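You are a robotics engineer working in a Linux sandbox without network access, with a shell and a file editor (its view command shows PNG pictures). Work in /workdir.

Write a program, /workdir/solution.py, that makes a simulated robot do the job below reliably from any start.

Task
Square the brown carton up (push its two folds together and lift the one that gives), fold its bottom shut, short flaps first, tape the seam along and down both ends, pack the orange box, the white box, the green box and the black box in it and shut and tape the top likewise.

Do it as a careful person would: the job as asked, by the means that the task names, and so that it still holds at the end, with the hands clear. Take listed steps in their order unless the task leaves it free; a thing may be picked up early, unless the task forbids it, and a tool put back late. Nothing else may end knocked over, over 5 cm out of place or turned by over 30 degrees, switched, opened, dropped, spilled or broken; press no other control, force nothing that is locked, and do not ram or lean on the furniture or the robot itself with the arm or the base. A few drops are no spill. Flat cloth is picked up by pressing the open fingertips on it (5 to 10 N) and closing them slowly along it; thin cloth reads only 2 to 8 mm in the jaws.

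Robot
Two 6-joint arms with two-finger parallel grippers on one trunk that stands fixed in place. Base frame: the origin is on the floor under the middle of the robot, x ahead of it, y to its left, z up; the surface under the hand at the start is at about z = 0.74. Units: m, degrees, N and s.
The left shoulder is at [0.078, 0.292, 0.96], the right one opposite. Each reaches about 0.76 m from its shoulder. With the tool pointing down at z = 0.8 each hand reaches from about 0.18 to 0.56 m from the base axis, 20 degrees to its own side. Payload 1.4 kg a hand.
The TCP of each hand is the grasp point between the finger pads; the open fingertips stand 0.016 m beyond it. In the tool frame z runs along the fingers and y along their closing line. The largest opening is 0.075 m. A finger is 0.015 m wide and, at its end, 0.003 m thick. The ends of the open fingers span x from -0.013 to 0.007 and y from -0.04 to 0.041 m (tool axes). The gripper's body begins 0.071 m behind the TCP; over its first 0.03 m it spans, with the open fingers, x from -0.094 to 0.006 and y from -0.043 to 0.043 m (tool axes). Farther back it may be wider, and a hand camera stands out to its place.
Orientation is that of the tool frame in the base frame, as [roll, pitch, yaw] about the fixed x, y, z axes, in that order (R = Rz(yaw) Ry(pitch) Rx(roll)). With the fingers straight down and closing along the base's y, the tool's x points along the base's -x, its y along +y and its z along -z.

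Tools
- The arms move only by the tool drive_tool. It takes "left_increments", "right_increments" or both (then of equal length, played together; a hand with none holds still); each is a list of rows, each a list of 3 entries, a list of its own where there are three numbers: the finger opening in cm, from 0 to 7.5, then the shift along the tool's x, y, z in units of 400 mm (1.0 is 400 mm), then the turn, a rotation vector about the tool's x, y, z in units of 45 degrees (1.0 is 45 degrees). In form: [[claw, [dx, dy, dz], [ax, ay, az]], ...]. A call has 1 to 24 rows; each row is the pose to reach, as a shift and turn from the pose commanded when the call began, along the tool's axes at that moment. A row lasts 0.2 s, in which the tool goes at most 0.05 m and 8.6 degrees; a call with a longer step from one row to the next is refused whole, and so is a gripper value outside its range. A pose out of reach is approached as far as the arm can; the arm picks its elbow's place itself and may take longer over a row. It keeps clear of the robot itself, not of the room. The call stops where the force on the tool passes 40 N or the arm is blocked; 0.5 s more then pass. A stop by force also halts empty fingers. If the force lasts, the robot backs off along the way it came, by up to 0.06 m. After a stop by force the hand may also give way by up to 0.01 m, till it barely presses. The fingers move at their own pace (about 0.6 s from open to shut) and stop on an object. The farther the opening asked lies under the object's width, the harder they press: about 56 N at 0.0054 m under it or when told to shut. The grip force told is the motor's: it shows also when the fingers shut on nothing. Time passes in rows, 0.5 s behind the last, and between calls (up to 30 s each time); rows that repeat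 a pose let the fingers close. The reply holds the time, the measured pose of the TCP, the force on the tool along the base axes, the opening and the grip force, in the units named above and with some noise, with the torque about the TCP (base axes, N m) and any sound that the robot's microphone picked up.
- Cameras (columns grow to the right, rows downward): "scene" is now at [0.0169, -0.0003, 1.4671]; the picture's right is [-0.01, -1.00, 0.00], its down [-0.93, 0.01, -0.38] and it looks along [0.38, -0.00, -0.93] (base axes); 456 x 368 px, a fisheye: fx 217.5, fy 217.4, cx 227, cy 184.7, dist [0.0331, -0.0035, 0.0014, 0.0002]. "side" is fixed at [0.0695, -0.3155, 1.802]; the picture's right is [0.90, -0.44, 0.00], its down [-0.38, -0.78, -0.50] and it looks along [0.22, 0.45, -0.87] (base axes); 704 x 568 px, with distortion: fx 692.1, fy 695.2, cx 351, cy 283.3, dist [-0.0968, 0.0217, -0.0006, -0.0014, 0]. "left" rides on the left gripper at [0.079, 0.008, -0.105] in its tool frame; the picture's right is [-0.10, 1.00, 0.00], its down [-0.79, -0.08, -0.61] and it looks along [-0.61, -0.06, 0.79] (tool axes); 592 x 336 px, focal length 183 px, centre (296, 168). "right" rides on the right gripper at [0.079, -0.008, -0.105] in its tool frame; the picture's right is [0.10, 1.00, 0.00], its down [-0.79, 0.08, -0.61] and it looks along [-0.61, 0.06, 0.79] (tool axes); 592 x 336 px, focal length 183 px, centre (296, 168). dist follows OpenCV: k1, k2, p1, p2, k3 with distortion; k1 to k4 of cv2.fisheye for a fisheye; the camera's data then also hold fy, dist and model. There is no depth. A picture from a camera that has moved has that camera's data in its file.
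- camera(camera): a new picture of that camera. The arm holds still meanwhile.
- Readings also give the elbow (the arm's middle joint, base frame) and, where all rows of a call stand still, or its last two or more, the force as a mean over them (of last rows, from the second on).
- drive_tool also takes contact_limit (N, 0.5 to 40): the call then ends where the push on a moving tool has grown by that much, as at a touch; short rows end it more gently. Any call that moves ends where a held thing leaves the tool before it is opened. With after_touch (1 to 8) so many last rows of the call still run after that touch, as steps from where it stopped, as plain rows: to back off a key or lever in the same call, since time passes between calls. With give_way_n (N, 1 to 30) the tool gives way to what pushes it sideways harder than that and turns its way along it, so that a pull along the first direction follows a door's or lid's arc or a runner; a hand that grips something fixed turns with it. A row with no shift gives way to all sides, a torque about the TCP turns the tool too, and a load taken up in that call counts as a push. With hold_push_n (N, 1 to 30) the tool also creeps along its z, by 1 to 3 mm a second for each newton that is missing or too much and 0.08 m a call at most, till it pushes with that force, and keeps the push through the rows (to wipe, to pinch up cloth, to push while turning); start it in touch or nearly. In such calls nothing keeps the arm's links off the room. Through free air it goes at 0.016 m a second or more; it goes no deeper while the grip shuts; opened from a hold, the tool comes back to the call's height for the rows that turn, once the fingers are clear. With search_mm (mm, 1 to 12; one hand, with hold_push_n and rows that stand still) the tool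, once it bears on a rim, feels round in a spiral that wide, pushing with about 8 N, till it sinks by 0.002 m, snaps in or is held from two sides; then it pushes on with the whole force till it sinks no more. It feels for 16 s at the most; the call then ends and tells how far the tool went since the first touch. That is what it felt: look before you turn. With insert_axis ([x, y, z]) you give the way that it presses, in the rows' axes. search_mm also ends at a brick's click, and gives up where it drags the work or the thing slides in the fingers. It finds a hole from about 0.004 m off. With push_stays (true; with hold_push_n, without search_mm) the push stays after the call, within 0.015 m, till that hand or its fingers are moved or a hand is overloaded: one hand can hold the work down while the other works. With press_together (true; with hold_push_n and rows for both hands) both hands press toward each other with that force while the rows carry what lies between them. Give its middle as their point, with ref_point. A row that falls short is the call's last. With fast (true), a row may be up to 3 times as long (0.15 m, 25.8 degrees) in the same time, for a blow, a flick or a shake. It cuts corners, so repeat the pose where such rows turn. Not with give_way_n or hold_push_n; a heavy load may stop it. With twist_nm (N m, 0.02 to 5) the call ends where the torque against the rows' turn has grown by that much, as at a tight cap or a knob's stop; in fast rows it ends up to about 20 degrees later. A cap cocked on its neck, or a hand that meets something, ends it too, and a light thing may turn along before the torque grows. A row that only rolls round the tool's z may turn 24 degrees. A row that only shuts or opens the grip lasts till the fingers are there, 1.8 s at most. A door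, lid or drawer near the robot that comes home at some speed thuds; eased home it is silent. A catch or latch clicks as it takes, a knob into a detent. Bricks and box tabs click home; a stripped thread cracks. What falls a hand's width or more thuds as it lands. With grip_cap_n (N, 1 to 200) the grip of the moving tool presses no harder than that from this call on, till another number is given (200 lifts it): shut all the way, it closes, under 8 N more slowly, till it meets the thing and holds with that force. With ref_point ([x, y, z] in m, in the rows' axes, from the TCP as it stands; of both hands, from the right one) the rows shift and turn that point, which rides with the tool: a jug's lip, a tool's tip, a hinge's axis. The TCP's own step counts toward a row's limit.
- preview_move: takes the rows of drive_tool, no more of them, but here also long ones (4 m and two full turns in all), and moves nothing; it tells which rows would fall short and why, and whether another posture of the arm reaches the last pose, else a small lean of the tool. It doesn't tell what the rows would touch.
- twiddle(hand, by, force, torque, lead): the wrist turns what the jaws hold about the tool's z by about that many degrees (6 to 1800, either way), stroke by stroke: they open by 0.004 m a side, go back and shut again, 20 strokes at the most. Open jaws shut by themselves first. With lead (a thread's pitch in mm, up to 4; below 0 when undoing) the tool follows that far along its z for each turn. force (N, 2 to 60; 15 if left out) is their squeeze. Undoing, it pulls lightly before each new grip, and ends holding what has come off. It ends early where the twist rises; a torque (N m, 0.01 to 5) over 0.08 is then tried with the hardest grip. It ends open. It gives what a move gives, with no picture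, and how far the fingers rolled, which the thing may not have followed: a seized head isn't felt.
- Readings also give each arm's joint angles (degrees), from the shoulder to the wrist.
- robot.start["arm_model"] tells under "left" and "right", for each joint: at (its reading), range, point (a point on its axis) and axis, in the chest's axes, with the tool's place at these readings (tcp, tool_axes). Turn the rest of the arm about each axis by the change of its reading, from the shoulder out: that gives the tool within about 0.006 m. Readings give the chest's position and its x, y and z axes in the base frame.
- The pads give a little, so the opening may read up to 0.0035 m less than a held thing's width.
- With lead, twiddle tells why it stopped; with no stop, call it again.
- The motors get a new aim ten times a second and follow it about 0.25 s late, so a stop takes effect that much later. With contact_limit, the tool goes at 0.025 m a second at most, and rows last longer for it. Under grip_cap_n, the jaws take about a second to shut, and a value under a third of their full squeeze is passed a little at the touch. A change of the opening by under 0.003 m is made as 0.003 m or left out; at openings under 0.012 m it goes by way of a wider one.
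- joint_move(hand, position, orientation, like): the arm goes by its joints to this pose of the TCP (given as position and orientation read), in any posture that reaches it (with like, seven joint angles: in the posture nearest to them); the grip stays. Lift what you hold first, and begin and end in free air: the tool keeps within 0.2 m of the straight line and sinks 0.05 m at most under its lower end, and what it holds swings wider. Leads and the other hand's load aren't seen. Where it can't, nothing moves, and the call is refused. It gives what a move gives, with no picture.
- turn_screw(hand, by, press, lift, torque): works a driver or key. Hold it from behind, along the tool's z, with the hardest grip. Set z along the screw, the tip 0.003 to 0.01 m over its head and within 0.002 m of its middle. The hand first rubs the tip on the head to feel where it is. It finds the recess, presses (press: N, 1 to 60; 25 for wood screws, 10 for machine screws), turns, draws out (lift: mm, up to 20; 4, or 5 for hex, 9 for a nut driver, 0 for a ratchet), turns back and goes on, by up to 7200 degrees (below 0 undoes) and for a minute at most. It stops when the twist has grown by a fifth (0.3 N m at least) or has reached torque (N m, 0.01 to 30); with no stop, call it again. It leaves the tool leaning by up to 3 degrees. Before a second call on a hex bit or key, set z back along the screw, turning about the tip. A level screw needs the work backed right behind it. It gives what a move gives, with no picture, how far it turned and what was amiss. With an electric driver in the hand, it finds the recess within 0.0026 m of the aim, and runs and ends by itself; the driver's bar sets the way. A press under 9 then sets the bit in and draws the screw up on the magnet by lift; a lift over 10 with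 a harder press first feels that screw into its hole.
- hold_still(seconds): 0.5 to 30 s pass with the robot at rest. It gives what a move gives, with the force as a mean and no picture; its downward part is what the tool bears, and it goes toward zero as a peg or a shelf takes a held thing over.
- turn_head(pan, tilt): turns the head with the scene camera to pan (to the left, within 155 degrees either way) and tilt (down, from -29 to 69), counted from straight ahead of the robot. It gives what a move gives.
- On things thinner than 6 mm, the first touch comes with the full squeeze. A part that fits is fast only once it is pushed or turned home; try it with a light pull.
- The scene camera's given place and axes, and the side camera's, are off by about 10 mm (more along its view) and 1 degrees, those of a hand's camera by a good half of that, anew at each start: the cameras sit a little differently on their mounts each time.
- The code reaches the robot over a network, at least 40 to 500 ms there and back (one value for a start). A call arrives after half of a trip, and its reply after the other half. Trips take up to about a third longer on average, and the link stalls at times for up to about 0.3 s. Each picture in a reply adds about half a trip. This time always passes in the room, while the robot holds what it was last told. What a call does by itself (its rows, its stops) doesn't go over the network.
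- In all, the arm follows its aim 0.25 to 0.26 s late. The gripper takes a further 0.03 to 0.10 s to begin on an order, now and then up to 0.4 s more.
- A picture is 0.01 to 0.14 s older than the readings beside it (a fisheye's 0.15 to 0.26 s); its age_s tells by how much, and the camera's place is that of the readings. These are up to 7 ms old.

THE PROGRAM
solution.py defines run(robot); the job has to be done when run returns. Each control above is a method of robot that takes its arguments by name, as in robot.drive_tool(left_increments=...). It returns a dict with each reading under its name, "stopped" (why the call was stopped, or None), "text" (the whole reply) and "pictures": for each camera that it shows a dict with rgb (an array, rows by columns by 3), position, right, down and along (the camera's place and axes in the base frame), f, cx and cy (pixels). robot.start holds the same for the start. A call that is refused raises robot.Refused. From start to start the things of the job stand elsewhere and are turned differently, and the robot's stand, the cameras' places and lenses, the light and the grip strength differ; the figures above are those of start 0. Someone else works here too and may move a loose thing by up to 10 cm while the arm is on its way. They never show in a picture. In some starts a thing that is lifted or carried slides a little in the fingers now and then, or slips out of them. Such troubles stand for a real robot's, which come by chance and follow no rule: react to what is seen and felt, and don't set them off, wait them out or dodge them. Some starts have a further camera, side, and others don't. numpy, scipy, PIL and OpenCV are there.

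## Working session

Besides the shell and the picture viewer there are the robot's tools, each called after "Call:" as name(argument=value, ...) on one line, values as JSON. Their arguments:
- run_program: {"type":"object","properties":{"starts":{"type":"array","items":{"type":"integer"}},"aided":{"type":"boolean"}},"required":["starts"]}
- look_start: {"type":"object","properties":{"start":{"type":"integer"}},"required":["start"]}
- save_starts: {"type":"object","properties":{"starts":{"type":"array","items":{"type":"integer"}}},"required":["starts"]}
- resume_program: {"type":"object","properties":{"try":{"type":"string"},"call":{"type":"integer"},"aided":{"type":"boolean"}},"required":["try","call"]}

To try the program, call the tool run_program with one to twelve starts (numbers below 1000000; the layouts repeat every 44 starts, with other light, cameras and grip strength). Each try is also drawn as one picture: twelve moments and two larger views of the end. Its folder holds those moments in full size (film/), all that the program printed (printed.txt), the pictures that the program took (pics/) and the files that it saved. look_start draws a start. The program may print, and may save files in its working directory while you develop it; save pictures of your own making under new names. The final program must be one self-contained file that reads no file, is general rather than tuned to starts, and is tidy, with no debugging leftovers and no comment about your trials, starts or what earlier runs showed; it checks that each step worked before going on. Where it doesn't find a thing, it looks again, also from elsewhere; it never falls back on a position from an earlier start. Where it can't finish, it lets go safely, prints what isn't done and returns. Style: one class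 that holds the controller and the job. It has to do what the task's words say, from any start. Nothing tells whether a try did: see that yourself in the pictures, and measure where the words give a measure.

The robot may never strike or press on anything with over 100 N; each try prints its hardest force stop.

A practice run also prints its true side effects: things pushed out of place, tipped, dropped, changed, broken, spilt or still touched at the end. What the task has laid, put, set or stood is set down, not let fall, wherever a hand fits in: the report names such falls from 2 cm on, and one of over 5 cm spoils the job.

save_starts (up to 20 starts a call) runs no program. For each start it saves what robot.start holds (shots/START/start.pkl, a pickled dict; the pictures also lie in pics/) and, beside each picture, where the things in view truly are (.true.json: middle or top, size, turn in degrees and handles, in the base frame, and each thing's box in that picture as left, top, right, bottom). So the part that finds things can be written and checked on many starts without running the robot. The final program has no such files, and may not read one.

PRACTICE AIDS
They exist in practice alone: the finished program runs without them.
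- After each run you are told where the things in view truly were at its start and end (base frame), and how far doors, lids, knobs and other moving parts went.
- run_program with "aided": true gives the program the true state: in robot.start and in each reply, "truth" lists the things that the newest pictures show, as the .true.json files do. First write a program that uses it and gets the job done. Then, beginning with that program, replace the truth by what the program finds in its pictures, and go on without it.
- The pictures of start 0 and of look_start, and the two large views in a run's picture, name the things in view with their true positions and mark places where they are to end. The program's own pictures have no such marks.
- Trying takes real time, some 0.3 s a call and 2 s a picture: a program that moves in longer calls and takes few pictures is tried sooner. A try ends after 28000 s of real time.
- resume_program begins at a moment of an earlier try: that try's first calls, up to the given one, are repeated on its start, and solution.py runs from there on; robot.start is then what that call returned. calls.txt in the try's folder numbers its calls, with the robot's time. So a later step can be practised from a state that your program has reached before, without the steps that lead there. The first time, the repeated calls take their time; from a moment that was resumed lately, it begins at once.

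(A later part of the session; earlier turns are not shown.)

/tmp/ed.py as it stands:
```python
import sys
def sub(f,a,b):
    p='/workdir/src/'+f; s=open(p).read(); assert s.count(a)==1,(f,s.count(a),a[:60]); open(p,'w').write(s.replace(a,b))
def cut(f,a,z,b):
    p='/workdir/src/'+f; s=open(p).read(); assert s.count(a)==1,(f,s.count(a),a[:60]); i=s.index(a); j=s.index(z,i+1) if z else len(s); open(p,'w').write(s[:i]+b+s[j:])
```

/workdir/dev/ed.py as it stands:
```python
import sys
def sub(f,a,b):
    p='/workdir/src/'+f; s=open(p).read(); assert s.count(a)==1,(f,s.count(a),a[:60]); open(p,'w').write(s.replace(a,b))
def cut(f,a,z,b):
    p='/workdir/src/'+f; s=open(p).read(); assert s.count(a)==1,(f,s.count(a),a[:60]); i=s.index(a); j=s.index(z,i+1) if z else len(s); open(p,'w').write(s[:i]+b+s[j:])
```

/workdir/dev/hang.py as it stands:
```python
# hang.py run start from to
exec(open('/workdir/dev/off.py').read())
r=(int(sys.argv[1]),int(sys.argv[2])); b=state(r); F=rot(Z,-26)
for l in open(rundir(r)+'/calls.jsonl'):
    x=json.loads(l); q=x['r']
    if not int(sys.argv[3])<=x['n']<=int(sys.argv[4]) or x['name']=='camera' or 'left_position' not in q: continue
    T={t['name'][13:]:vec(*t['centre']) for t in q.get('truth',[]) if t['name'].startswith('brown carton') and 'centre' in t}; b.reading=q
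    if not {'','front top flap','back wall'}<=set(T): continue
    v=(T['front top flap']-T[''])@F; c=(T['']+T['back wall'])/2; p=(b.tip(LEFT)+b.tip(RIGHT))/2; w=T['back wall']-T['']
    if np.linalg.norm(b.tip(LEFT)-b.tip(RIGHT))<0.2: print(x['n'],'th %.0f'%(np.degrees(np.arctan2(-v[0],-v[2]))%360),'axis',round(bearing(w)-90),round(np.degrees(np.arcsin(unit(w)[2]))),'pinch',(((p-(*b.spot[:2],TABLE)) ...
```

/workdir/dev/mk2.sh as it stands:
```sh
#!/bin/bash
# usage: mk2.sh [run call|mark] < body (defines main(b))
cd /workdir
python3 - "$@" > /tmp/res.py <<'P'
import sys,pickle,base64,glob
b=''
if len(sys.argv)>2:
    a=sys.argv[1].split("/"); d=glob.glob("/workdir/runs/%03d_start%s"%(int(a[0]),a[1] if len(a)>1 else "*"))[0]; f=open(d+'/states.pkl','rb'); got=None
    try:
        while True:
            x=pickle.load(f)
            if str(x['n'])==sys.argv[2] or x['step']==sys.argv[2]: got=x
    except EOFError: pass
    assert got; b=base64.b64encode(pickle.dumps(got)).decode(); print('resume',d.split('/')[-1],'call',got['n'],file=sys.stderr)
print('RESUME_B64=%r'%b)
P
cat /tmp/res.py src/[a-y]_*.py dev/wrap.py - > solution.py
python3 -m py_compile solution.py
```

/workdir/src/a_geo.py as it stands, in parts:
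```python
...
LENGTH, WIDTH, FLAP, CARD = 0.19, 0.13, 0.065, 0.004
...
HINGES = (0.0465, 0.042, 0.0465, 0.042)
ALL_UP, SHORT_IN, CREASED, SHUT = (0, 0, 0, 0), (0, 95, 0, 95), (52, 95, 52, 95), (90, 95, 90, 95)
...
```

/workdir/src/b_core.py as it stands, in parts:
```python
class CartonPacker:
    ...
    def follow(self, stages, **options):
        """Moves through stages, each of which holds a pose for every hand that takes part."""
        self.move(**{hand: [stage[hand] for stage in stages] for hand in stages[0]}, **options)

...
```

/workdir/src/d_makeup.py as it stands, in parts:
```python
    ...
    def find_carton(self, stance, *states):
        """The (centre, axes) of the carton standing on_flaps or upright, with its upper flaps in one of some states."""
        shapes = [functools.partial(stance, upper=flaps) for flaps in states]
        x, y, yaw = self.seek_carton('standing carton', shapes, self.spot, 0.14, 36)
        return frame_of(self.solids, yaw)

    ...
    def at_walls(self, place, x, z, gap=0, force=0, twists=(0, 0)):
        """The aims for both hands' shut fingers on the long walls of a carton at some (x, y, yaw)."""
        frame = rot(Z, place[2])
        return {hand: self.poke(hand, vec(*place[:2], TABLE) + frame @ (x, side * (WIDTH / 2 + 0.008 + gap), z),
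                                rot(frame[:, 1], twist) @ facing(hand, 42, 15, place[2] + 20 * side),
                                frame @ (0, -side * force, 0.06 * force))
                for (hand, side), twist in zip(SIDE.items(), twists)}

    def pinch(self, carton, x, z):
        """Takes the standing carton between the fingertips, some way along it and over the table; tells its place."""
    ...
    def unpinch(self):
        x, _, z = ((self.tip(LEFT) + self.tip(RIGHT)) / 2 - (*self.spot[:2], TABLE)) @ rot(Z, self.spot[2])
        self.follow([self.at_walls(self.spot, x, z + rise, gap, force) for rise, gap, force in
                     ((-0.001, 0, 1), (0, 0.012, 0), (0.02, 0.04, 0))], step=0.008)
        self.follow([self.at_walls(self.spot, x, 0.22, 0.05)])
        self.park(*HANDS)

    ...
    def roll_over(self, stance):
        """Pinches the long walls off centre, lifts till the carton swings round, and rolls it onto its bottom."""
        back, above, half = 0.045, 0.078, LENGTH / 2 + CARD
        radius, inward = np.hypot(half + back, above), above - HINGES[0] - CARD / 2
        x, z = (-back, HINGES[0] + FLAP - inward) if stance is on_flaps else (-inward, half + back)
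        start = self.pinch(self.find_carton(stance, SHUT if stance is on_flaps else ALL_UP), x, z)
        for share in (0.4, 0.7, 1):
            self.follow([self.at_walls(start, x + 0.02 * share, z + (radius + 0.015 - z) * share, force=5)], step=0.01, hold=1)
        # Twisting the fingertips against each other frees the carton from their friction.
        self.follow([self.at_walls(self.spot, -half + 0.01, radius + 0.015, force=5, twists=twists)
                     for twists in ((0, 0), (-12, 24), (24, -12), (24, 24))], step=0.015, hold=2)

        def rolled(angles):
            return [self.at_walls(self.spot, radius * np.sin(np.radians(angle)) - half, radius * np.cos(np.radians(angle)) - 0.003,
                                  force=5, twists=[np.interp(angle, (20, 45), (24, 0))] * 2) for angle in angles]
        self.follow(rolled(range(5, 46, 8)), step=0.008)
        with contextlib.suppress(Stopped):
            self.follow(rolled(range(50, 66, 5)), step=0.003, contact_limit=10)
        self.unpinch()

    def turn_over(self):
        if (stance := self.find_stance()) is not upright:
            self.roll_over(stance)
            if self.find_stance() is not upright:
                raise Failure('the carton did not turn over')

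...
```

```bash
cd /workdir && cut -c1-200 runs/070*/log.txt; python3 dev/hang.py 70 1 388 420
```

```text
   carton [  0.385   0.009 -23.048  -3.474] 0.90 
   carton [  0.396  -0.003 -23.879   9.73 ] 0.54 
   cover 1.00
   carton [  0.387   0.009 -22.794  -3.332] 0.87 {'upper': (90, 95, 90, 95)}
   confirm [-0. -0. -0.] [75 67]
   carton [  0.398   0.011 -25.835   0.779] 0.82 
   carton [  0.406  -0.004 -27.899  12.589] 0.62 
   cover 0.00
== MARK over call 406 t=724
The carton is packed, and shut and taped at both ends.
391 th 360 axis -27 0 pinch [-50.  -5.  81.] c-p [43. -0. 30.] r 52 [0. 1. 2.] [ 0. -0.  1.]
393 th 360 axis -27 0 pinch [-51.  -6.  81.] c-p [44.  1. 30.] r 54 [ 3.  0. -1.] [-0. -2.  0.]
394 th 360 axis -27 0 pinch [-48.  -6.  82.] c-p [41.  1. 29.] r 51 [-0.  1. -2.] [1. 1. 1.]
395 th 360 axis -27 0 pinch [-46.  -6.  82.] c-p [40.  1. 29.] r 49 [ 2.  1. -1.] [1. 1. 1.]
396 th 0 axis -26 0 pinch [-51.  -4.  83.] c-p [44.  0. 28.] r 52 [-3.  7. -0.] [ -1. -11.   2.]
397 th 16 axis -26 0 pinch [-40.  -4. 120.] c-p [50.  1. 12.] r 51 [-0.  5. -2.] [-1. -6. -3.]
398 th 30 axis -24 -3 pinch [-34.  -4. 148.] c-p [52.  3. -3.] r 52 [ 1.  6. -2.] [ 1. -5. -3.]
399 th 144 axis -15 -4 pinch [-28.  -3. 177.] c-p [-34.  -7. -59.] r 68 [-1.  6. -2.] [-0. -5. -1.]
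400 th 112 axis -21 -2 pinch [-90.   1. 180.] c-p [  1.   1. -60.] r 60 [-3.  6. -0.] [-0. -7. -2.]
401 th 155 axis -24 0 pinch [ 16.   4. 115.] c-p [-28.  -0. -29.] r 41 [2. 6. 0.] [ 1. -5.  2.]
402 th 180 axis -24 3 pinch [45.  3. 66.] c-p [-39.  -1. -16.] r 42 [-4.  7.  3.] [-3. -8.  4.]
```

```bash
cd /workdir && cat > /tmp/e.py <<'E'
exec(open('/workdir/dev/ed.py').read())
cut('d_makeup.py','''        back, above, half = 0.045''','''    def turn_over(''','''        back, inward, half = 0.024, 0.034, LENGTH / 2 + CARD
        radius = np.hypot(half + back, inward + HINGES[0] + CARD / 2)
        x, z = (-back, HINGES[0] + FLAP - inward) if stance is on_flaps else (-inward, half + back)
        start = self.pinch(self.find_carton(stance, SHUT if stance is on_flaps else ALL_UP), x, z)
        for share in (0.35, 0.65, 1):
            self.follow([self.at_walls(start, x + 0.02 * share, z + (radius + 0.035 - z) * share, force=5)], step=0.01, hold=1)
        # Twisting the fingertips against each other frees the carton from their friction.
        self.follow([self.at_walls(self.spot, -half - 0.005, radius + 0.035, force=5, twists=twists)
                     for twists in ((0, 0), (-12, 24), (24, -12), (24, 24))], step=0.015, hold=8)

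        def rolled(angles):
            return [self.at_walls(self.spot, radius * np.sin(np.radians(angle)) - half, radius * np.cos(np.radians(angle)),
                                  force=5, twists=[np.interp(angle, (20, 45), (24, 0))] * 2) for angle in angles]
        self.follow([self.at_walls(self.spot, -half - 0.005, radius + 0.01, force=5, twists=(24, 24)),
                     *rolled(range(15, 44, 7))], step=0.008)
        with contextlib.suppress(Stopped):
            self.follow(rolled(range(48, 69, 5)), step=0.003, contact_limit=10)
        self.unpinch()

''')
E
python3 /tmp/e.py; echo "LAST='over'" | dev/mk2.sh 66/3 tape1
```

```text
resume 066_start3 call 465
```

Call:
resume_program(try="066_start3", call=465, aided=true)

```text
start 3: the program ran to its end; ended at 950 s after 20 calls; force stops 0; side effects: none; picture: runs/071_start3/film.png
truly, at the start (base frame, m): brown carton middle [0.413, 0.095, 0.742], turned -65.0 degrees; orange box middle [0.729, -0.091, 0.757], turned -178.0 degrees; brown carton inside top [0.378, 0.078, 0.808], turned -65.0 degrees; white box middle [0.713, -0.01, 0.757], turned -176.0 degrees; green box middle [0.571, 0.186, 0.757], turned 61.0 degrees; black box middle [0.714, 0.23, 0.757], turned 94.0 degrees; brown carton left wall middle [0.4, 0.122, 0.748], turned to 2.0 degrees (shut 90.0, open 0.0); brown carton back bottom flap middle [0.398, -0.056, 0.75], turned to 0.0 degrees (shut 90.0, open 0.0); brown carton left top flap middle [0.468, 0.154, 0.748], turned to 0.0 degrees (shut 90.0, open 0.0); brown carton left bottom flap middle [0.333, 0.09, 0.748], turned to 0.0 degrees (shut 90.0, open 0.0); brown carton front top flap middle [0.485, 0.129, 0.742], turned to 0.0 degrees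 (shut 90.0, open 0.0); brown carton back wall middle [0.469, -0.022, 0.75], turned to 178.0 degrees (shut 90.0, open 0.0); brown carton front bottom flap middle [0.342, 0.061, 0.742], turned to 0.0 degrees (shut 90.0, open 0.0); red tape gun middle [0.544, 0.373, 0.769], turned 7.0 degrees; brown carton back top flap middle [0.54, 0.011, 0.75], turned to 0.0 degrees (shut 90.0, open 0.0); roll hub middle [0.39, 0.555, 0.756], turned -90.0 degrees
truly, at the end (base frame, m): brown carton middle [0.335, -0.012, 0.787], turned 158.0 degrees; orange box middle [0.408, -0.463, 0.757], turned 178.0 degrees; brown carton inside top [0.361, 0.05, 0.748], turned 158.0 degrees; white box middle [0.407, -0.383, 0.757], turned 178.0 degrees; green box middle [0.408, -0.304, 0.757], turned -180.0 degrees; black box middle [0.406, -0.541, 0.757], turned 179.0 degrees; roll hub middle [0.39, 0.555, 0.756], turned -90.0 degrees; clamp disc middle [0.4, 0.695, 0.747], turned -90.0 degrees; white guide roller middle [0.505, 0.535, 0.762], turned -90.0 degrees
truly, parts that move: brown carton left wall turns from 90 (shut) to 0 (open) degrees: 2 at the start, 2 to 87 on the way, 87 at the end; brown carton back bottom flap turns from 90 (shut) to 0 (open) degrees: 0 at the start, 0 to 90.5 on the way, 90.3 at the end; brown carton left top flap turns from 90 (shut) to 0 (open) degrees: 0 at the start, 0 to 0.7 on the way, 0.7 at the end; brown carton left bottom flap turns from 90 (shut) to 0 (open) degrees: 0 at the start, 0 to 99.9 on the way, 98.8 at the end; brown carton front top flap turns from 90 (shut) to 0 (open) degrees: 0 at the start, 0 to 1.6 on the way, 0.9 at the end; brown carton back wall turns from 90 (shut) to 0 (open) degrees: 178 at the start, 93 to 178 on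 the way, 93 at the end; brown carton front bottom flap turns from 90 (shut) to 0 (open) degrees: 0 at the start, 0 to 90.5 on the way, 90.4 at the end; brown carton back top flap turns from 90 (shut) to 0 (open) degrees: 0 at the start, 0 to 1.2 on the way, 1 at the end
```

```bash
cd /workdir && cut -c1-200 runs/071*/log.txt; python3 dev/hang.py 71 3 474 490
```

```text
   carton [  0.389   0.042 -23.791  -3.473] 0.95 
   carton [  0.399   0.028 -24.647  10.262] 0.64 
   cover 1.00
   carton [  0.391   0.041 -23.739  -3.246] 0.90 {'upper': (90, 95, 90, 95)}
   confirm [-0. -0.  0.] [73 64]
#481 STOPPED stopped in row 8 (left hand): the force on the tool changed by as much as was asked; the commanded pose now li
   carton [  0.356   0.052 -21.752   1.395] 0.96 
   carton [  0.371   0.037 -22.992  10.334] 0.53 
   cover 0.00
== MARK over call 485 t=949
The carton is packed, and shut and taped at both ends.
474 th 0 axis -27 0 pinch [-28.  -0.  74.] c-p [27.  2. 38.] r 46 [ 1.  6. -2.] [-0. -8.  0.]
475 th 16 axis -28 -3 pinch [-19.   2. 110.] c-p [36.  3. 27.] r 45 [-0.  6. -2.] [-0. -5. -3.]
476 th 38 axis -27 -5 pinch [-11.   3. 142.] c-p [43.  2.  8.] r 44 [-1.  6. -2.] [ 0. -6. -1.]
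477 th 110 axis -23 -9 pinch [ -4.   3. 179.] c-p [ 21.  -4. -46.] r 51 [-1.  6. -2.] [-1. -5. -1.]
478 th 139 axis -24 -9 pinch [-105.    0.  182.] c-p [ -5.  -6. -54.] r 54 [-1.  5. -1.] [-0. -8. -1.]
479 th 138 axis -24 -9 pinch [-105.    0.  182.] c-p [ -4.  -6. -54.] r 54 [-2.  5. -1.] [-0. -8. -1.]
480 th 178 axis -18 -6 pinch [ -6.   1. 103.] c-p [-35.  -6. -48.] r 59 [ 2.  6. -0.] [ 2. -5.  2.]
481 th 180 axis -19 0 pinch [ 3. -4. 94.] c-p [-37.  -1. -47.] r 60 [2. 4. 3.] [ 0. -4.  4.]
```

```bash
cd /workdir; wc -l src/*.py; cat dev/mk2.sh; cat dev/brief.sh; ls runs | tail -20
```

```text
  445 src/a_geo.py
  295 src/b_core.py
   81 src/c_calib.py
  338 src/d_makeup.py
  236 src/e_tape.py
  241 src/f_boxes.py
   51 src/g_job.py
    3 src/z_end.py
 1690 total
#!/bin/bash
# usage: mk2.sh [run call|mark] < body (defines main(b))
cd /workdir
python3 - "$@" > /tmp/res.py <<'P'
import sys,pickle,base64,glob
b=''
if len(sys.argv)>2:
    a=sys.argv[1].split("/"); d=glob.glob("/workdir/runs/%03d_start%s"%(int(a[0]),a[1] if len(a)>1 else "*"))[0]; f=open(d+'/states.pkl','rb'); got=None
    try:
        while True:
            x=pickle.load(f)
            if str(x['n'])==sys.argv[2] or x['step']==sys.argv[2]: got=x
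    except EOFError: pass
    assert got; b=base64.b64encode(pickle.dumps(got)).decode(); print('resume',d.split('/')[-1],'call',got['n'],file=sys.stderr)
print('RESUME_B64=%r'%b)
P
cat /tmp/res.py src/[a-y]_*.py dev/wrap.py - > solution.py
python3 -m py_compile solution.py
#!/bin/bash
# brief.sh run-prefix : only the unusual lines of the logs
for d in /workdir/runs/$1*; do echo "--- $(basename $d) $(tail -1 $d/calls.txt | cut -c1-40)"; python3 - $d/log.txt ${2:-230} <<'P'
import sys,re
L=open(sys.argv[1],errors='replace').read().split('\n'); out=[]; i=0
for i,l in enumerate(L):
    m=re.match(r'   carton \[(.*)\] ([\d.]+)',l)
    if m:
        grp=[float(x.group(2)) for k in range(max(i-1,0),min(i+2,len(L))) if (x:=re.match(r'   carton \[(.*)\] ([\d.]+)',L[k]))]
        if max(grp)>0.72 and (abs(float(m.group(1).split()[-1]))<4 or float(m.group(2))<max(grp)): continue
    m=re.match(r'   confirm \[(.*)\] \[(.*)\]',l)
    if m:
        a,b=map(int,m.group(2).split())
        if b>0.65*a and max(abs(float(x)) for x in m.group(1).split())<4: continue
    m=re.match(r'   gun \w+ \[(.*?)\]',l)
    if m and max(abs(float(x)) for x in m.group(1).split())<8: continue
    if re.match(r'== MARK|   pick.*True|   gunfit|   tape|   cover 1.00|   in carton|#\d+ (long|short)|   cut [0-4] |   turn|   bear|   calib|$',l): continue
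    print(l[:int(sys.argv[2])])
P
done
061_start26
062_start26
063_start26
064_start26
065_start0
065_start1
065_start2
065_start26
066_start0
066_start1
066_start2
066_start3
066_start4
066_start5
067_start1
068_start4
069_start3
070_start1
071_start3
900_start26
```

```bash
cd /workdir; cat src/a_geo.py src/b_core.py
```

```text
"""Makes up a flat carton, tapes its bottom, packs four boxes and shuts and tapes its top.

Lengths are in metres and angles in degrees. A pose is a pair (position, rotation matrix) in the
base frame. A solid is the array of corners of a convex body.
"""
import contextlib
import functools
import itertools

import cv2
import numpy as np
from scipy.ndimage import gaussian_filter1d
from scipy.spatial.transform import Rotation

LEFT, RIGHT = HANDS = ('left', 'right')
SIDE, OTHER = {LEFT: 1, RIGHT: -1}, {LEFT: RIGHT, RIGHT: LEFT}
X, Y, Z = np.eye(3)
DOWN = np.diag([-1.0, 1.0, -1.0])
TABLE = 0.74

# The arms: joint ranges, link lengths, and how far each joint yields (degrees per N m).
RANGES = np.array([[-148, 173], [-88, 118], [2, 175], [-88, 88], [2, 178], [-118, 118]], float)
SHOULDER, UPPER_ARM, WRIST = 0.02, 0.264, 0.0741
FOREARM = np.array([-0.06, 0, 0.245])
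TOOL = np.array([0.044, 0, 0.1663])
YIELD = np.array([0.17, 0.17, 0.17, 5.05, 5.05, 5.05])
FLEX = 0.00025
TIP = np.array([-0.002, 0, 0.016])
OPEN = 7.5

# The carton's inside, the half heights of its walls, its flaps and its card; the boxes.
LENGTH, WIDTH, FLAP, CARD = 0.19, 0.13, 0.065, 0.004
HALF_FLAT = (LENGTH + WIDTH) / 2
HINGES = (0.0465, 0.042, 0.0465, 0.042)
ALL_UP, SHORT_IN, CREASED, SHUT = (0, 0, 0, 0), (0, 95, 0, 95), (52, 95, 52, 95), (90, 95, 90, 95)
FLAT = np.array([0.223, 0.328, 0.01])
BOX = np.array([0.072, 0.048, 0.034])
BOXES = ('orange', 'white', 'green', 'black')
TOTE = np.array([0.19, 0.19, 0.042])

# The tape gun's frame has x from the handle to the nose and z up as it lies; it is drawn along toward -y.
ROLLER, ROLLER_RADIUS = np.array([0.1415, -0.0505, 0.003]), 0.012
SEAM = [(x, HINGES[0] + CARD / 2) for x in np.linspace(-0.085, 0.085, 18)]
ROLLER_WAY = (LENGTH / 2 + CARD + ROLLER_RADIUS, HINGES[0] + CARD / 2 + ROLLER_RADIUS)
GUN = np.array([0.307, 0.125, 0.058])
GUN_MIDDLE, GUN_WEIGHT = np.array([0.03, 0, 0]), 4.5

# For each colour: the range of log(r/g), of log(g/b) and of the brightest channel, and the mix of
# channels that sets it off best from the bench.
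MAT = np.array([93, 145, 184])
COLOURS = {
    'mat': ((-0.7, -0.28), (-0.45, -0.08), (110, 255), None),
    'brown': ((0.06, 0.36), (0.13, 0.55), (45, 255), (1, 0, -1)),
    'orange': ((0.36, 1.0), (0.15, 1.6), (60, 255), (1, 0, -1)),
    'green': ((-2.5, -0.25), (0.1, 1.2), (30, 255), (0, 1, -1)),
    'white': ((-0.12, 0.1), (-0.1, 0.1), (190, 255), (1, 0, 0)),
    'black': ((-0.2, 0.1), (-0.2, 0.1), (0, 100), (0, 0, -1)),
    'grey': ((-0.1, 0.04), (-0.08, 0.05), (115, 200), None),
    'blue': ((-2.0, -0.3), (-2.5, -0.7), (70, 255), None),
    'red': ((0.6, 3.0), (-0.3, 0.25), (70, 255), (1, -0.5, -0.5)),
}


class Failure(RuntimeError):
    """A step of the job that could not be done."""


class Stopped(Failure):
    """A move that the robot ended early."""


def vec(*values):
    return np.array(values, float)


def unit(v):
    return v / np.linalg.norm(v)


def rot(axis, degrees):
    x, y, z = axis
    cross = np.array([[0, -z, y], [z, 0, -x], [-y, x, 0]])
    angle = np.radians(degrees)
    return np.eye(3) + np.sin(angle) * cross + (1 - np.cos(angle)) * cross @ cross


def turned(rotation_vector):
    return Rotation.from_rotvec(rotation_vector, degrees=True).as_matrix()


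def turn_between(start, end):
    """The rotation vector from one orientation to another, in the axes of the first."""
    return Rotation.from_matrix(start.T @ end).as_rotvec(degrees=True)


def bearing(v):
    return np.degrees(np.arctan2(v[1], v[0]))


def wrap(angle, period):
    return (angle + period / 2) % period - period / 2


def facing(hand, lean=0, tilt=0, yaw=0, roll=0):
    """Fingers down, rolled, leant with the tips inward, tilted with the tips ahead, then yawed."""
    side = SIDE[hand]
    return rot(Z, yaw) @ rot(Y, -tilt) @ rot(X, -side * lean) @ rot(Z, side * roll) @ DOWN


def tip_at(point, axes):
    """The pose that has the fingertips at a point."""
    return point - axes @ TIP, axes


def tip_on(point, axes, normal=Z):
    """The same for shut fingers whose corner is to touch a surface there."""
    return tip_at(point + np.abs(normal @ axes) @ (0.0075, 0.003, 0) * normal, axes)


def arm_base(hand):
    return vec(0.06, 0.3 * SIDE[hand], 0.96)


def links(hand, q):
    """The shoulder, elbow, two wrist points and TCP at some joint angles, and the tool's axes."""
    side = SIDE[hand]
    steps = ((rot(Z, -side * q[0]), SHOULDER * X), (rot(Y, q[1]), UPPER_ARM * Z), (rot(Y, q[2]), FOREARM),
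             (rot(Y, q[3]), WRIST * Z), (rot(X, side * (90 - q[4])) @ rot(Z, -side * q[5]), TOOL))
    points, axes = [arm_base(hand)], np.eye(3)
    for joint, link in steps:
        axes = axes @ joint
        points.append(points[-1] + axes @ link)
    return points[1:], axes


def forward(hand, q):
    points, axes = links(hand, q)
    return points[-1], axes


def inverse(hand, position, axes):
    """The joint angles for a pose, and the reach (in mm) that the arm has left there."""
    side = SIDE[hand]
    wrist = position - axes @ TOOL - arm_base(hand)
    heading = bearing(wrist)
    local = rot(Z, -heading) @ axes
    pitch = (np.arctan2(local[0, 2], local[2, 2]) + 0.4 * np.pi) % (2 * np.pi) - 0.4 * np.pi
    out = np.hypot(*wrist[:2]) - SHOULDER - WRIST * np.sin(pitch)
    up = wrist[2] - WRIST * np.cos(pitch)
    forearm, span = np.linalg.norm(FOREARM), np.hypot(out, up)
    bend = np.arccos(np.clip((span ** 2 - UPPER_ARM ** 2 - forearm ** 2) / (2 * UPPER_ARM * forearm), -1, 1))
    shoulder = np.arctan2(out, up) - np.arctan2(forearm * np.sin(bend), UPPER_ARM + forearm * np.cos(bend))
    elbow = bend + np.arctan2(-FOREARM[0], FOREARM[2])
    q = np.degrees([0, shoulder, elbow, pitch - shoulder - elbow,
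                    np.pi / 2 + side * np.arcsin(np.clip(local[1, 2], -1, 1)),
                    -side * np.arctan2(local[1, 0], local[1, 1])])
    q[0] = -side * heading
    return q, (UPPER_ARM + forearm - span) * 1000


def arm_with_errors(hand, q, errors):
    """The tool's pose on an arm whose joints' zeros (six errors), place (three) and plumb (two) are off."""
    position, axes = forward(hand, q + errors[:6])
    plumb = rot(X, errors[9]) @ rot(Y, errors[10])
    return arm_base(hand) + plumb @ (position - arm_base(hand)) + errors[6:9], plumb @ axes


def block(low, high):
    return np.array(list(itertools.product(*zip(low, high))), float)


def placed(solid, position, axes):
    return solid @ axes.T + position


def hand_solids(opening):
    """Fingers, body, wrist and camera in the tool frame, at an opening in metres."""
    finger = vec((0.006, 0, 0.016), (-0.009, 0, 0.016), (0.006, 0.003, 0.016), (-0.009, 0.003, 0.016),
                 (0.006, 0, -0.065), (0.006, 0.024, -0.055), (-0.094, 0, -0.047), (-0.094, 0, -0.065),
                 (-0.094, 0.012, -0.055), (-0.05, 0.036, -0.06), (-0.02, 0.036, -0.06)) + opening / 2 * Y
    return [finger, finger * (1, -1, 1), block((-0.094, -0.05, -0.09), (0.006, 0.05, -0.064)),
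            block((-0.078, -0.034, -0.2), (-0.01, 0.034, -0.09)), block((0.06, -0.025, -0.127), (0.098, 0.025, -0.089))]


@functools.lru_cache
def hand_points(opening):
    """Points all over the hand, in the tool frame."""
    return np.array([a + (b - a) * share for solid in hand_solids(opening)
                     for a, b in itertools.combinations(solid, 2) for share in np.linspace(0, 1, 7)])


def clearance(pose, opening, obstacles):
    """How near a hand comes to the table or to obstacles, each a cuboid's (x, y, yaw, underside) and size."""
    points = placed(hand_points(opening), *pose[:2])
    gaps = [np.abs((points - (x, y, base + size[2] / 2)) @ rot(Z, yaw)) - size / 2 for (x, y, yaw, base), size in obstacles]
    return min([points[:, 2].min() - TABLE] + [gap.max(1).min() for gap in gaps])


def carton_solids(centre, axes, fold=90, upper=ALL_UP, lower=ALL_UP):
    """The carton's four walls, each followed by its flaps toward +z and -z, folded in by the given angles.

    In the carton's frame x runs along the long walls and z along the tube. The walls face -y, +x, +y and -x.
    """
    across = rot(Z, fold) @ X
    corner = -(LENGTH * X + WIDTH * across) / 2
    solids = []
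    for i, along in enumerate((X, across, -X, -across)):
        span, out = (LENGTH, WIDTH)[i % 2], np.cross(along, Z)
        wall = block((-CARD / 2, 0, -HINGES[i]), (span + CARD / 2, CARD, HINGES[i]))
        flap = block((CARD / 2, -CARD / 2, 0), (span - CARD / 2, CARD / 2, FLAP + i % 2 * CARD / 2))
        solids.append(placed(wall, corner, np.c_[along, out, Z]))
        for end, angle in ((1, upper[i]), (-1, lower[i])):
            flap_axes = rot(along, -end * angle) @ np.c_[along, out, end * Z]
            solids.append(placed(flap, corner + out * CARD / 2 + end * HINGES[i] * Z, flap_axes))
        corner = corner + span * along
    return [placed(solid, centre, axes) for solid in solids]


def lying(x, y, yaw, skew=0, fold=2):
    """The solids of the carton on its side, with its bottom toward the robot; flat unless a fold is given."""
    fold += skew * np.sin(np.radians(fold))
    centre = vec(x, y, TABLE + CARD + WIDTH / 2 * np.sin(np.radians(fold)))
    return carton_solids(centre, rot(Z, yaw) @ np.c_[-Y, Z, -X], fold)


def on_flaps(x, y, yaw, skew=0, upper=ALL_UP):
    """The solids of the carton standing on its open flaps, out of square by a skew."""
    return carton_solids(vec(x, y, TABLE + HINGES[0] + FLAP), rot(Z, yaw), 90 + skew, upper)


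def upright(x, y, yaw, skew=0, upper=ALL_UP):
    """The solids of the carton standing on its shut bottom."""
    return carton_solids(vec(x, y, TABLE + HINGES[0] + CARD / 4), rot(Z, yaw), 90 + skew, upper, SHUT)


def on_end(x, y, yaw, skew=0, upper=ALL_UP):
    """The solids of the carton standing on a short wall, with its open top toward the robot."""
    return carton_solids(vec(x, y, TABLE + LENGTH / 2 + CARD), rot(Z, yaw) @ rot(Y, -90), 90 + skew, upper, SHUT)


def frame_of(solids, yaw):
    """The (centre, axes) of a carton with some solids."""
    return np.mean(solids[::3], axis=(0, 1)), rot(Z, yaw)


def box_solids(x, y, yaw, base=TABLE, size=BOX):
    """A box's top face and the whole box."""
    return [placed(block(size * (-0.5, -0.5, low), size * (0.5, 0.5, 1)), vec(x, y, base), rot(Z, yaw)) for low in (1, 0)]


def gun_solids(position, axes):
    """The red parts of the tape gun: its handle and the hub of its roll."""
    hub = np.array([vec(0.035, 0.008, 0.025) + rot(Z, angle) @ (0.0365 * X) for angle in range(0, 360, 24)])
    return [placed(solid, position, axes) for solid in (block((-0.152, -0.027, -0.015), (-0.024, -0.007, 0.014)), hub)]


def gun_lying(x, y, yaw):
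    return gun_solids(vec(x, y, TABLE + GUN[2] / 2), rot(Z, yaw))


def project(view, points):
    """Where points of the base frame lie in a picture."""
    local = (points - view['position']) @ view['axes']
    if view.get('model') == 'fisheye':
        radius = np.hypot(local[..., 0], local[..., 1]) + 1e-9
        angle = np.arctan2(radius, local[..., 2])
        scale = angle * np.polyval([*view['dist'][::-1], 1], angle ** 2) / radius
    else:
        scale = 1 / np.maximum(local[..., 2], 0.004)
    return local[..., :2] * scale[..., None] * (view['f'], view.get('fy', view['f'])) + (view['cx'], view['cy'])


def sample(image, pixels):
    pixels = pixels.astype(np.float32)
    return cv2.remap(image, pixels[..., 0], pixels[..., 1], cv2.INTER_LINEAR)


def is_colour(rgb, colour):
    logs = np.log(rgb + (40.0 if colour == 'black' else 3.0))
    values = (logs[..., 0] - logs[..., 1], logs[..., 1] - logs[..., 2], rgb.max(-1))
    return np.all([(low <= value) & (value <= high) for value, (low, high) in zip(values, COLOURS[colour])], axis=0)


def balanced(rgb):
    """A picture with its exposure and colour cast taken out by the look of the bench mat, if that is in it."""
    mat = rgb[is_colour(rgb, 'mat')]
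    gain = MAT / np.median(mat, axis=0) if len(mat) > 1500 else 1
    return np.where(rgb.min(-1, keepdims=True) > 236, 255, np.minimum(rgb * gain, 255)).astype(np.float32)


def shadow(view, solids):
    """The mask of the pixels that solids cover."""
    mask = np.zeros(view['rgb'].shape[:2], np.uint8)
    for solid in solids:
        if ((solid - view['position']) @ view['axes'][:, 2]).max() > 0.01:
            hull = cv2.convexHull(np.rint(project(view, solid) * 16).astype(np.int32))
            cv2.fillConvexPoly(mask, hull, 255, shift=4)
    return mask


def outline(view, solids, spacing=4):
    """Points on the unhidden silhouette of solids, as weights on their corners, and the outward normals."""
    corners = np.concatenate(solids)
    weights, tangents, first = [], [], 0
    for solid in solids:
        pixels = project(view, solid).astype(np.float32)
        hull = cv2.convexHull(pixels, returnPoints=False).ravel()
        for i, j in zip(hull, np.roll(hull, -1)):
            count = int(min(np.linalg.norm(pixels[j] - pixels[i]) / spacing, 40))
            for share in (np.arange(count) + 1) / (count + 1):
                weights.append(np.zeros(len(corners)))
                weights[-1][[first + i, first + j]] = 1 - share, share
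                tangents.append(solid[j] - solid[i])
        first += len(solid)
    weights, tangents = np.reshape(weights, (-1, len(corners))), np.reshape(tangents, (-1, 3))
    pixels = project(view, weights @ corners)
    normals = (project(view, weights @ corners + 0.01 * tangents) - pixels)[:, ::-1] * (1, -1)
    normals /= np.linalg.norm(normals, axis=1, keepdims=True)
    if not len(pixels):
        return weights, normals
    probes = pixels[:, None] + normals[:, None] * vec(-3, 2, 4)[:, None]
    keep = (sample(shadow(view, solids), probes)[:, 1:] < 128).all(1) & sample(view['clear'], probes).all(1)
    return weights[keep], normals[keep]


def find_edges(view, pixels, normals, colour, reach):
    """How far along each normal a region of some colour ends; NaN where it doesn't within reach."""
    steps = np.arange(-reach - 4, reach + 4.1, 0.5)
    probes = pixels[:, None] + normals[:, None] * steps[:, None]
    strips = sample(view['rgb'], probes)
    fall = -gaussian_filter1d(strips @ COLOURS[colour][3], 1.6, axis=1, order=1)
    inside = is_colour(strips, colour)
    clear = sample(view['clear'], probes) > 0
    ends = (np.roll(inside, 4, 1) | np.roll(inside, 7, 1)) & ~np.roll(inside, -7, 1) & np.roll(clear, -4, 1)
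    peaks = (fall >= np.roll(fall, 1, 1)) & (fall >= np.roll(fall, -1, 1)) & (fall > 2.5) & (np.abs(steps) <= reach)
    score = fall * (ends & peaks) / (1 + (steps / reach) ** 2)
    rows, best = np.arange(len(pixels)), score.argmax(1)
    before, at, after = (fall[rows, best + k] for k in (-1, 0, 1))
    offsets = steps[best] + 0.25 * (after - before) / np.maximum(2 * at - before - after, 1e-6)
    return np.where(score[rows, best] > 0, offsets, np.nan)


def fit_outline(build, start, spread, colour, reaches, extra=lambda x: ()):
    """Fits the parameters of build(x) -> (solids, views) so that the silhouettes lie on the pictures' edges.
< truncated lines 345-462 >
...rden = {hand: None for hand in HANDS}
        self.heard = ''
        self.boxes, self.row, self.fixtures = {}, [], []
        self.flat = self.spot = self.solids = self.skew = self.floor = None
        self.gun_place = self.gun_home = self.steer = None

    # ---- Readings and motion. Poses are true ones: the arms' errors are taken out on the way. ----

    def read_pose(self, hand):
        return (np.array(self.reading[hand + '_position'], float),
                Rotation.from_euler('xyz', self.reading[hand + '_orientation'], degrees=True).as_matrix())

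    def read_joints(self, hand):
        return inverse(hand, *self.read_pose(hand))[0]

    def true_pose(self, hand, q):
        return arm_with_errors(hand, q, self.arm_errors[hand])

    def pose(self, hand):
        return self.true_pose(hand, self.read_joints(hand))

    def tip(self, hand):
        position, axes = self.pose(hand)
        return position + axes @ TIP

    def force(self, hand):
        return np.array(self.reading.get(hand + '_mean force', self.reading[hand + '_contact_force']), float)

    def opening(self, hand):
        return self.reading[hand + '_grip_width']

    def joints_for(self, hand, pose):
        """The joint readings at a pose, and the margin to the end of the arm's reach (negative beyond it)."""
        errors = self.arm_errors[hand]
        plumb = rot(X, errors[9]) @ rot(Y, errors[10])
        q, reach = inverse(hand, (pose[0] - errors[6:9] - arm_base(hand)) @ plumb + arm_base(hand), plumb.T @ pose[1])
        q = q - errors[:6]
        return q, min(reach, *(q - RANGES[:, 0]), *(RANGES[:, 1] - q))

    def margin(self, hand, pose):
        return self.joints_for(hand, pose)[1]

    def reaching(self, hand, pose_for, axes, margin=6, most=48):
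        """The pose_for(axes) whose axes are tilted away from the arm's base as little as its reach allows."""
        pivot = np.cross(unit((pose_for(axes)[0] - arm_base(hand)) * (1, 1, 0)), Z)
        poses = []
        for tilt in range(0, most + 1, 2):
            poses.append(pose_for(rot(pivot, tilt) @ axes))
            if self.margin(hand, poses[-1]) >= margin:
                break
        return max(poses, key=lambda pose: self.margin(hand, pose))

    def yielding(self, hand, q, force, point):
        """How far the joints yield while the tool exerts a force at one of its points."""
        def place(q):
            return placed(point, *self.true_pose(hand, q))
        return YIELD * [(place(q + 0.01 * e) - place(q)) @ force / np.radians(0.01) for e in np.eye(6)]

    def pushing(self, hand, pose, force, point=TIP):
        """The aim that leaves the soft arm at a pose while it exerts a force."""
        q = self.joints_for(hand, (pose[0] + FLEX * force, pose[1]))[0]
        return self.true_pose(hand, q + self.yielding(hand, q, force, point))

    def poke(self, hand, point, axes, force=0 * Z, place=tip_at):
        """The aim for shut fingers that press with their tips at a point."""
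        return (*self.reaching(hand, lambda axes: self.pushing(hand, place(point, axes), force), axes), 0)

    def joint_aim(self, hand, pose):
        """The joint angles to command for a pose, with the sag under what the hand carries made up for."""
        q = self.joints_for(hand, pose)[0]
        return q if self.burden[hand] is None else q + self.yielding(hand, q, *self.burden[hand])

    def move(self, left=(), right=(), step=0.04, hold=0, **options):
        """Leads the hands together through poses, each with an optional finger opening in cm as third entry.

        A row covers at most step metres; hold repeats the last row.
        """
        ways = {hand: way if isinstance(way, list) else [way] for hand, way in zip(HANDS, (left, right)) if way}
        rows = {hand: [] for hand in ways}
        for i in range(max(map(len, ways.values()))):
            goals = {hand: way[min(i, len(way) - 1)] for hand, way in ways.items()}
            turns = {hand: turn_between(self.aim[hand][1], goals[hand][1]) for hand in ways}
            count = int(max(max(np.linalg.norm(goals[hand][0] - self.aim[hand][0]) / step,
                                np.linalg.norm(turns[hand]) / 7.5) for hand in ways) - 1e-3) + 1
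            for hand, (position, axes, *claw) in goals.items():
                start, start_axes = self.aim[hand]
                self.claw[hand] = claw[0] if claw else self.claw[hand]
                for share in np.arange(1, count + 1) / count:
                    pose = start + (position - start) * share, start_axes @ turned(turns[hand] * share)
                    rows[hand].append((self.joint_aim(hand, pose), self.claw[hand]))
                self.aim[hand] = position, axes
        self.play({hand: rows[hand] + rows[hand][-1:] * hold for hand in rows}, **options)

    def follow(self, stages, **options):
        """Moves through stages, each of which holds a pose for every hand that takes part."""
        self.move(**{hand: [stage[hand] for stage in stages] for hand in stages[0]}, **options)

    def swing(self, left=None, right=None, hold=0):
        """Takes the hands through free air to poses, with the joints turning evenly and no dip on the way."""
        rows = {}
        for hand, goal in zip(HANDS, (left, right)):
            if goal:
                start, end = inverse(hand, *self.command[hand])[0], self.joint_aim(hand, goal)
                floor = min(self.underside(hand, start), self.underside(hand, end))
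                self.aim[hand], self.claw[hand] = goal[:2], goal[2] if len(goal) > 2 else self.claw[hand]
                rows[hand] = []
                for share in [*(0.5 - 0.5 * np.cos(np.linspace(0, np.pi, 8)[1:]))] + [1] * hold:
                    q = start + (end - start) * share
                    while self.underside(hand, q) < floor - 0.003:
                        q[1] -= 0.5
                    rows[hand].append((q, self.claw[hand]))
        self.play(rows)

    def underside(self, hand, q):
        return placed(np.concatenate(hand_solids(0.075)), *self.true_pose(hand, q))[:, 2].min()

    def play(self, rows, **options):
        """Drives rows of (joint readings, finger opening), with rows put in between where a step is too long."""
        here = {hand: inverse(hand, *self.command[hand])[0] for hand in rows}
        poses = {hand: [] for hand in rows}
        for row in zip(*rows.values()):
            goals = {hand: np.clip(q, RANGES[:, 0] + 1, RANGES[:, 1] - 1) for hand, (q, _) in zip(rows, row)}
            for count in itertools.count(1):
                parts = {hand: [forward(hand, q) for q in np.linspace(here[hand], goals[hand], count + 1)]
                         for hand in rows}
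                if all(np.linalg.norm(b[0] - a[0]) < 0.048 and np.linalg.norm(turn_between(a[1], b[1])) < 8.4
                       for part in parts.values() for a, b in zip(part, part[1:])):
                    break
            for hand, (_, claw) in zip(rows, row):
                poses[hand] += [(*pose, claw) for pose in parts[hand][1:]]
            here = goals
        for first in range(0, max(map(len, poses.values())), 24):
            increments = {}
            for hand in rows:
                origin, axes = self.command[hand]
                increments[hand + '_increments'] = [
                    [float(claw), list((position - origin) @ axes / 0.4), list(turn_between(axes, goal) / 45)]
                    for position, goal, claw in poses[hand][first:first + 24]]
                self.command[hand] = poses[hand][first:first + 24][-1][:2]
            self.reading = self.robot.drive_tool(**increments, **options)
            self.heard += str(self.reading.get('heard', ''))
            trouble = self.reading['stopped'] or next((key for key in self.reading if 'out of reach' in key), None)
            if trouble:
                self.command.update({hand: self.read_pose(hand) for hand in rows})
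                self.aim.update({hand: self.pose(hand) for hand in rows})
                raise Stopped(trouble)

    def settle(self, left=None, right=None, tolerance=0.0012, tries=3):
        """Brings the hands to poses in free air, making up for what the joints' friction leaves short."""
        goals = {hand: goal for hand, goal in zip(HANDS, (left, right)) if goal}
        self.move(hold=1, **goals)
        for _ in range(tries):
            rows = {}
            for hand, goal in goals.items():
                if np.linalg.norm(self.pose(hand)[0] - goal[0]) > tolerance:
                    short = self.joints_for(hand, goal)[0] - self.read_joints(hand)
                    rows[hand] = [(inverse(hand, *self.command[hand])[0] + 0.8 * short, self.claw[hand])] * 2
            if rows:
                self.play(rows)

    def shifted(self, hand, offset, *claw):
        return (self.aim[hand][0] + offset, self.aim[hand][1], *claw)

    def lower(self, hand, depth, force=4, step=0.003):
        """Lowers a hand step by step until something bears it; tells if that happened within a depth."""
        self.move(hold=2, **{hand: self.shifted(hand, -step * Z)})
        free = self.force(hand)[2]
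        for _ in range(round(depth / step) - 1):
            self.move(hold=2, **{hand: self.shifted(hand, -step * Z)})
            if self.force(hand)[2] > free + force:
                return True
        return False

    def bear_down(self, hand, aim_for, force):
        """Finds the rise at which aim_for(rise) has a hand press down with some force."""
        rise = 0
        for _ in range(4):
            self.move(hold=2, **{hand: aim_for(rise)})
            excess = self.force(hand)[2] - force
            if abs(excess) < 3:
                break
            rise += excess / 3500
        return rise

    def grip(self, hand, claw, rows=4, **options):
        self.move(**{hand: self.shifted(hand, 0 * Z, claw)}, hold=rows - 1, **options)

    def wait(self, seconds):
        self.reading = self.robot.hold_still(seconds=seconds)

    def park(self, *hands):
        """Swings hands out to the sides, where they hide nothing from the head."""
        self.swing(**{hand: self.true_pose(hand, self.PARKED) for hand in hands})

    def back_off(self, *hands):
        """Draws hands out of whatever they are at, and up."""
        for hand in hands:
            with contextlib.suppress(Stopped):
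                self.play({hand: [(np.clip(self.read_joints(hand), RANGES[:, 0] + 7, RANGES[:, 1] - 7), self.claw[hand])]})
            position, axes = self.aim[hand] = self.pose(hand)
            position = position - 0.02 * axes[:, 2]
            high = self.reaching(hand, lambda axes: (position + max(1 - position[2], 0.03) * Z, axes), axes, 1)
            for pose in (position, axes), high:
                with contextlib.suppress(Stopped):
                    self.move(**{hand: pose}, step=0.02)

    # ---- Pictures ----

    def robot_solids(self, camera):
        """The parts of the robot that can hide something from a camera."""
        solids = [block((0.1, y, 0.86), (0.16, y + 0.1, 0.9)) for y in np.arange(-0.4, 0.35, 0.1)]
        for hand in HANDS:
            parts = [placed(solid, *self.pose(hand)) for solid in hand_solids(self.opening(hand))]
            joints = [block(point - size, point + size)
                      for point, size in zip(links(hand, self.read_joints(hand))[0], (0.038, 0.038, 0.046, 0.04))]
            solids += parts[:3] if hand == camera else parts + [np.r_[a, b] for a, b in zip(joints, joints[1:])]
        return solids

    def corrected(self, view, arm_errors, mount_errors):
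        """A view with its camera moved from where it was reported to where the errors put it."""
        position, axes = view['reported']
        if view['camera'] in HANDS:
            read, read_axes = forward(view['camera'], view['joints'])
            true, true_axes = arm_with_errors(view['camera'], view['joints'], arm_errors)
            position, axes = true + true_axes @ read_axes.T @ (position - read), true_axes @ read_axes.T @ axes
        return dict(view, position=position + axes @ mount_errors[:3], axes=axes @ turned(mount_errors[3:]))

    def look(self, camera):
        """A new picture, with its camera's true pose and the mask of what the robot doesn't hide."""
        view = dict(self.robot.camera(camera=camera)['pictures'][camera], camera=camera)
        axes = Rotation.from_matrix(np.c_[view['right'], view['down'], view['along']]).as_matrix()
        view.update(rgb=balanced(view['rgb']), reported=(np.array(view['position'], float), axes),
                    joints=self.read_joints(camera) if camera in HANDS else None)
        view = self.corrected(view, self.arm_errors.get(camera), self.mount_errors[camera])
        view['clear'] = 255 - cv2.dilate(shadow(view, self.robot_solids(camera)), np.ones((9, 9), np.uint8))
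        return view

    def viewpoints(self):
        """Pictures of the bench from one place after another, for as long as more are asked for."""
        yield self.look('scene')
        for pan in (-20, 20):
            self.robot.turn_head(pan=pan, tilt=58)
            view = self.look('scene')
            self.robot.turn_head(pan=0, tilt=self.HEAD_TILT)
            yield view
        for hand in HANDS:
            if all(burden is None for burden in self.burden.values()):
                self.swing(hold=2, **{hand: (vec(0.5, 0.12 * SIDE[hand], 1.08), facing(hand, 10, 40, -20 * SIDE[hand]), OPEN)})
                view = self.look(hand)
                self.park(hand)
                yield view

    def seek(self, name, find):
        """What find(view) makes of the first picture in which it finds its thing."""
        for view in self.viewpoints():
            if (found := find(view)) is not None:
                return found
        raise Failure(f'the {name} was not found')

    def seek_carton(self, name, shapes, guess, reach, turn):
        """The (x, y, yaw) of the carton, which has one of some shapes."""
        def find(view):
            fits = [(*fit_carton(view, shape, guess, reach, turn), shape) for shape in shapes]
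            place, score, shape = max(fits, key=lambda fit: fit[1])
            return (place, shape) if score > 0.55 else None
        place, shape = self.seek(name, find)
        self.solids, self.skew = shape(*place), place[3]
        return place[:3]

    def confirm_carton(self):
        """Looks, with the hands about to touch it, whether the carton is still where it was found."""
        view, centre = self.look('scene'), np.concatenate(self.solids).mean(0)

        def moved(x):
            return [placed(solid - centre, centre + (*x[:2], 0), rot(Z, x[2])) for solid in self.solids], [view]
        shift, [(points, matched)] = fit_outline(moved, np.zeros(3), (0.01, 0.01, 4), 'brown', (8, 4, 2))
        if matched < 0.4 * points or np.any(np.abs(shift) > (0.007, 0.007, 5)):
            raise Failure('the carton is not where it was')
```

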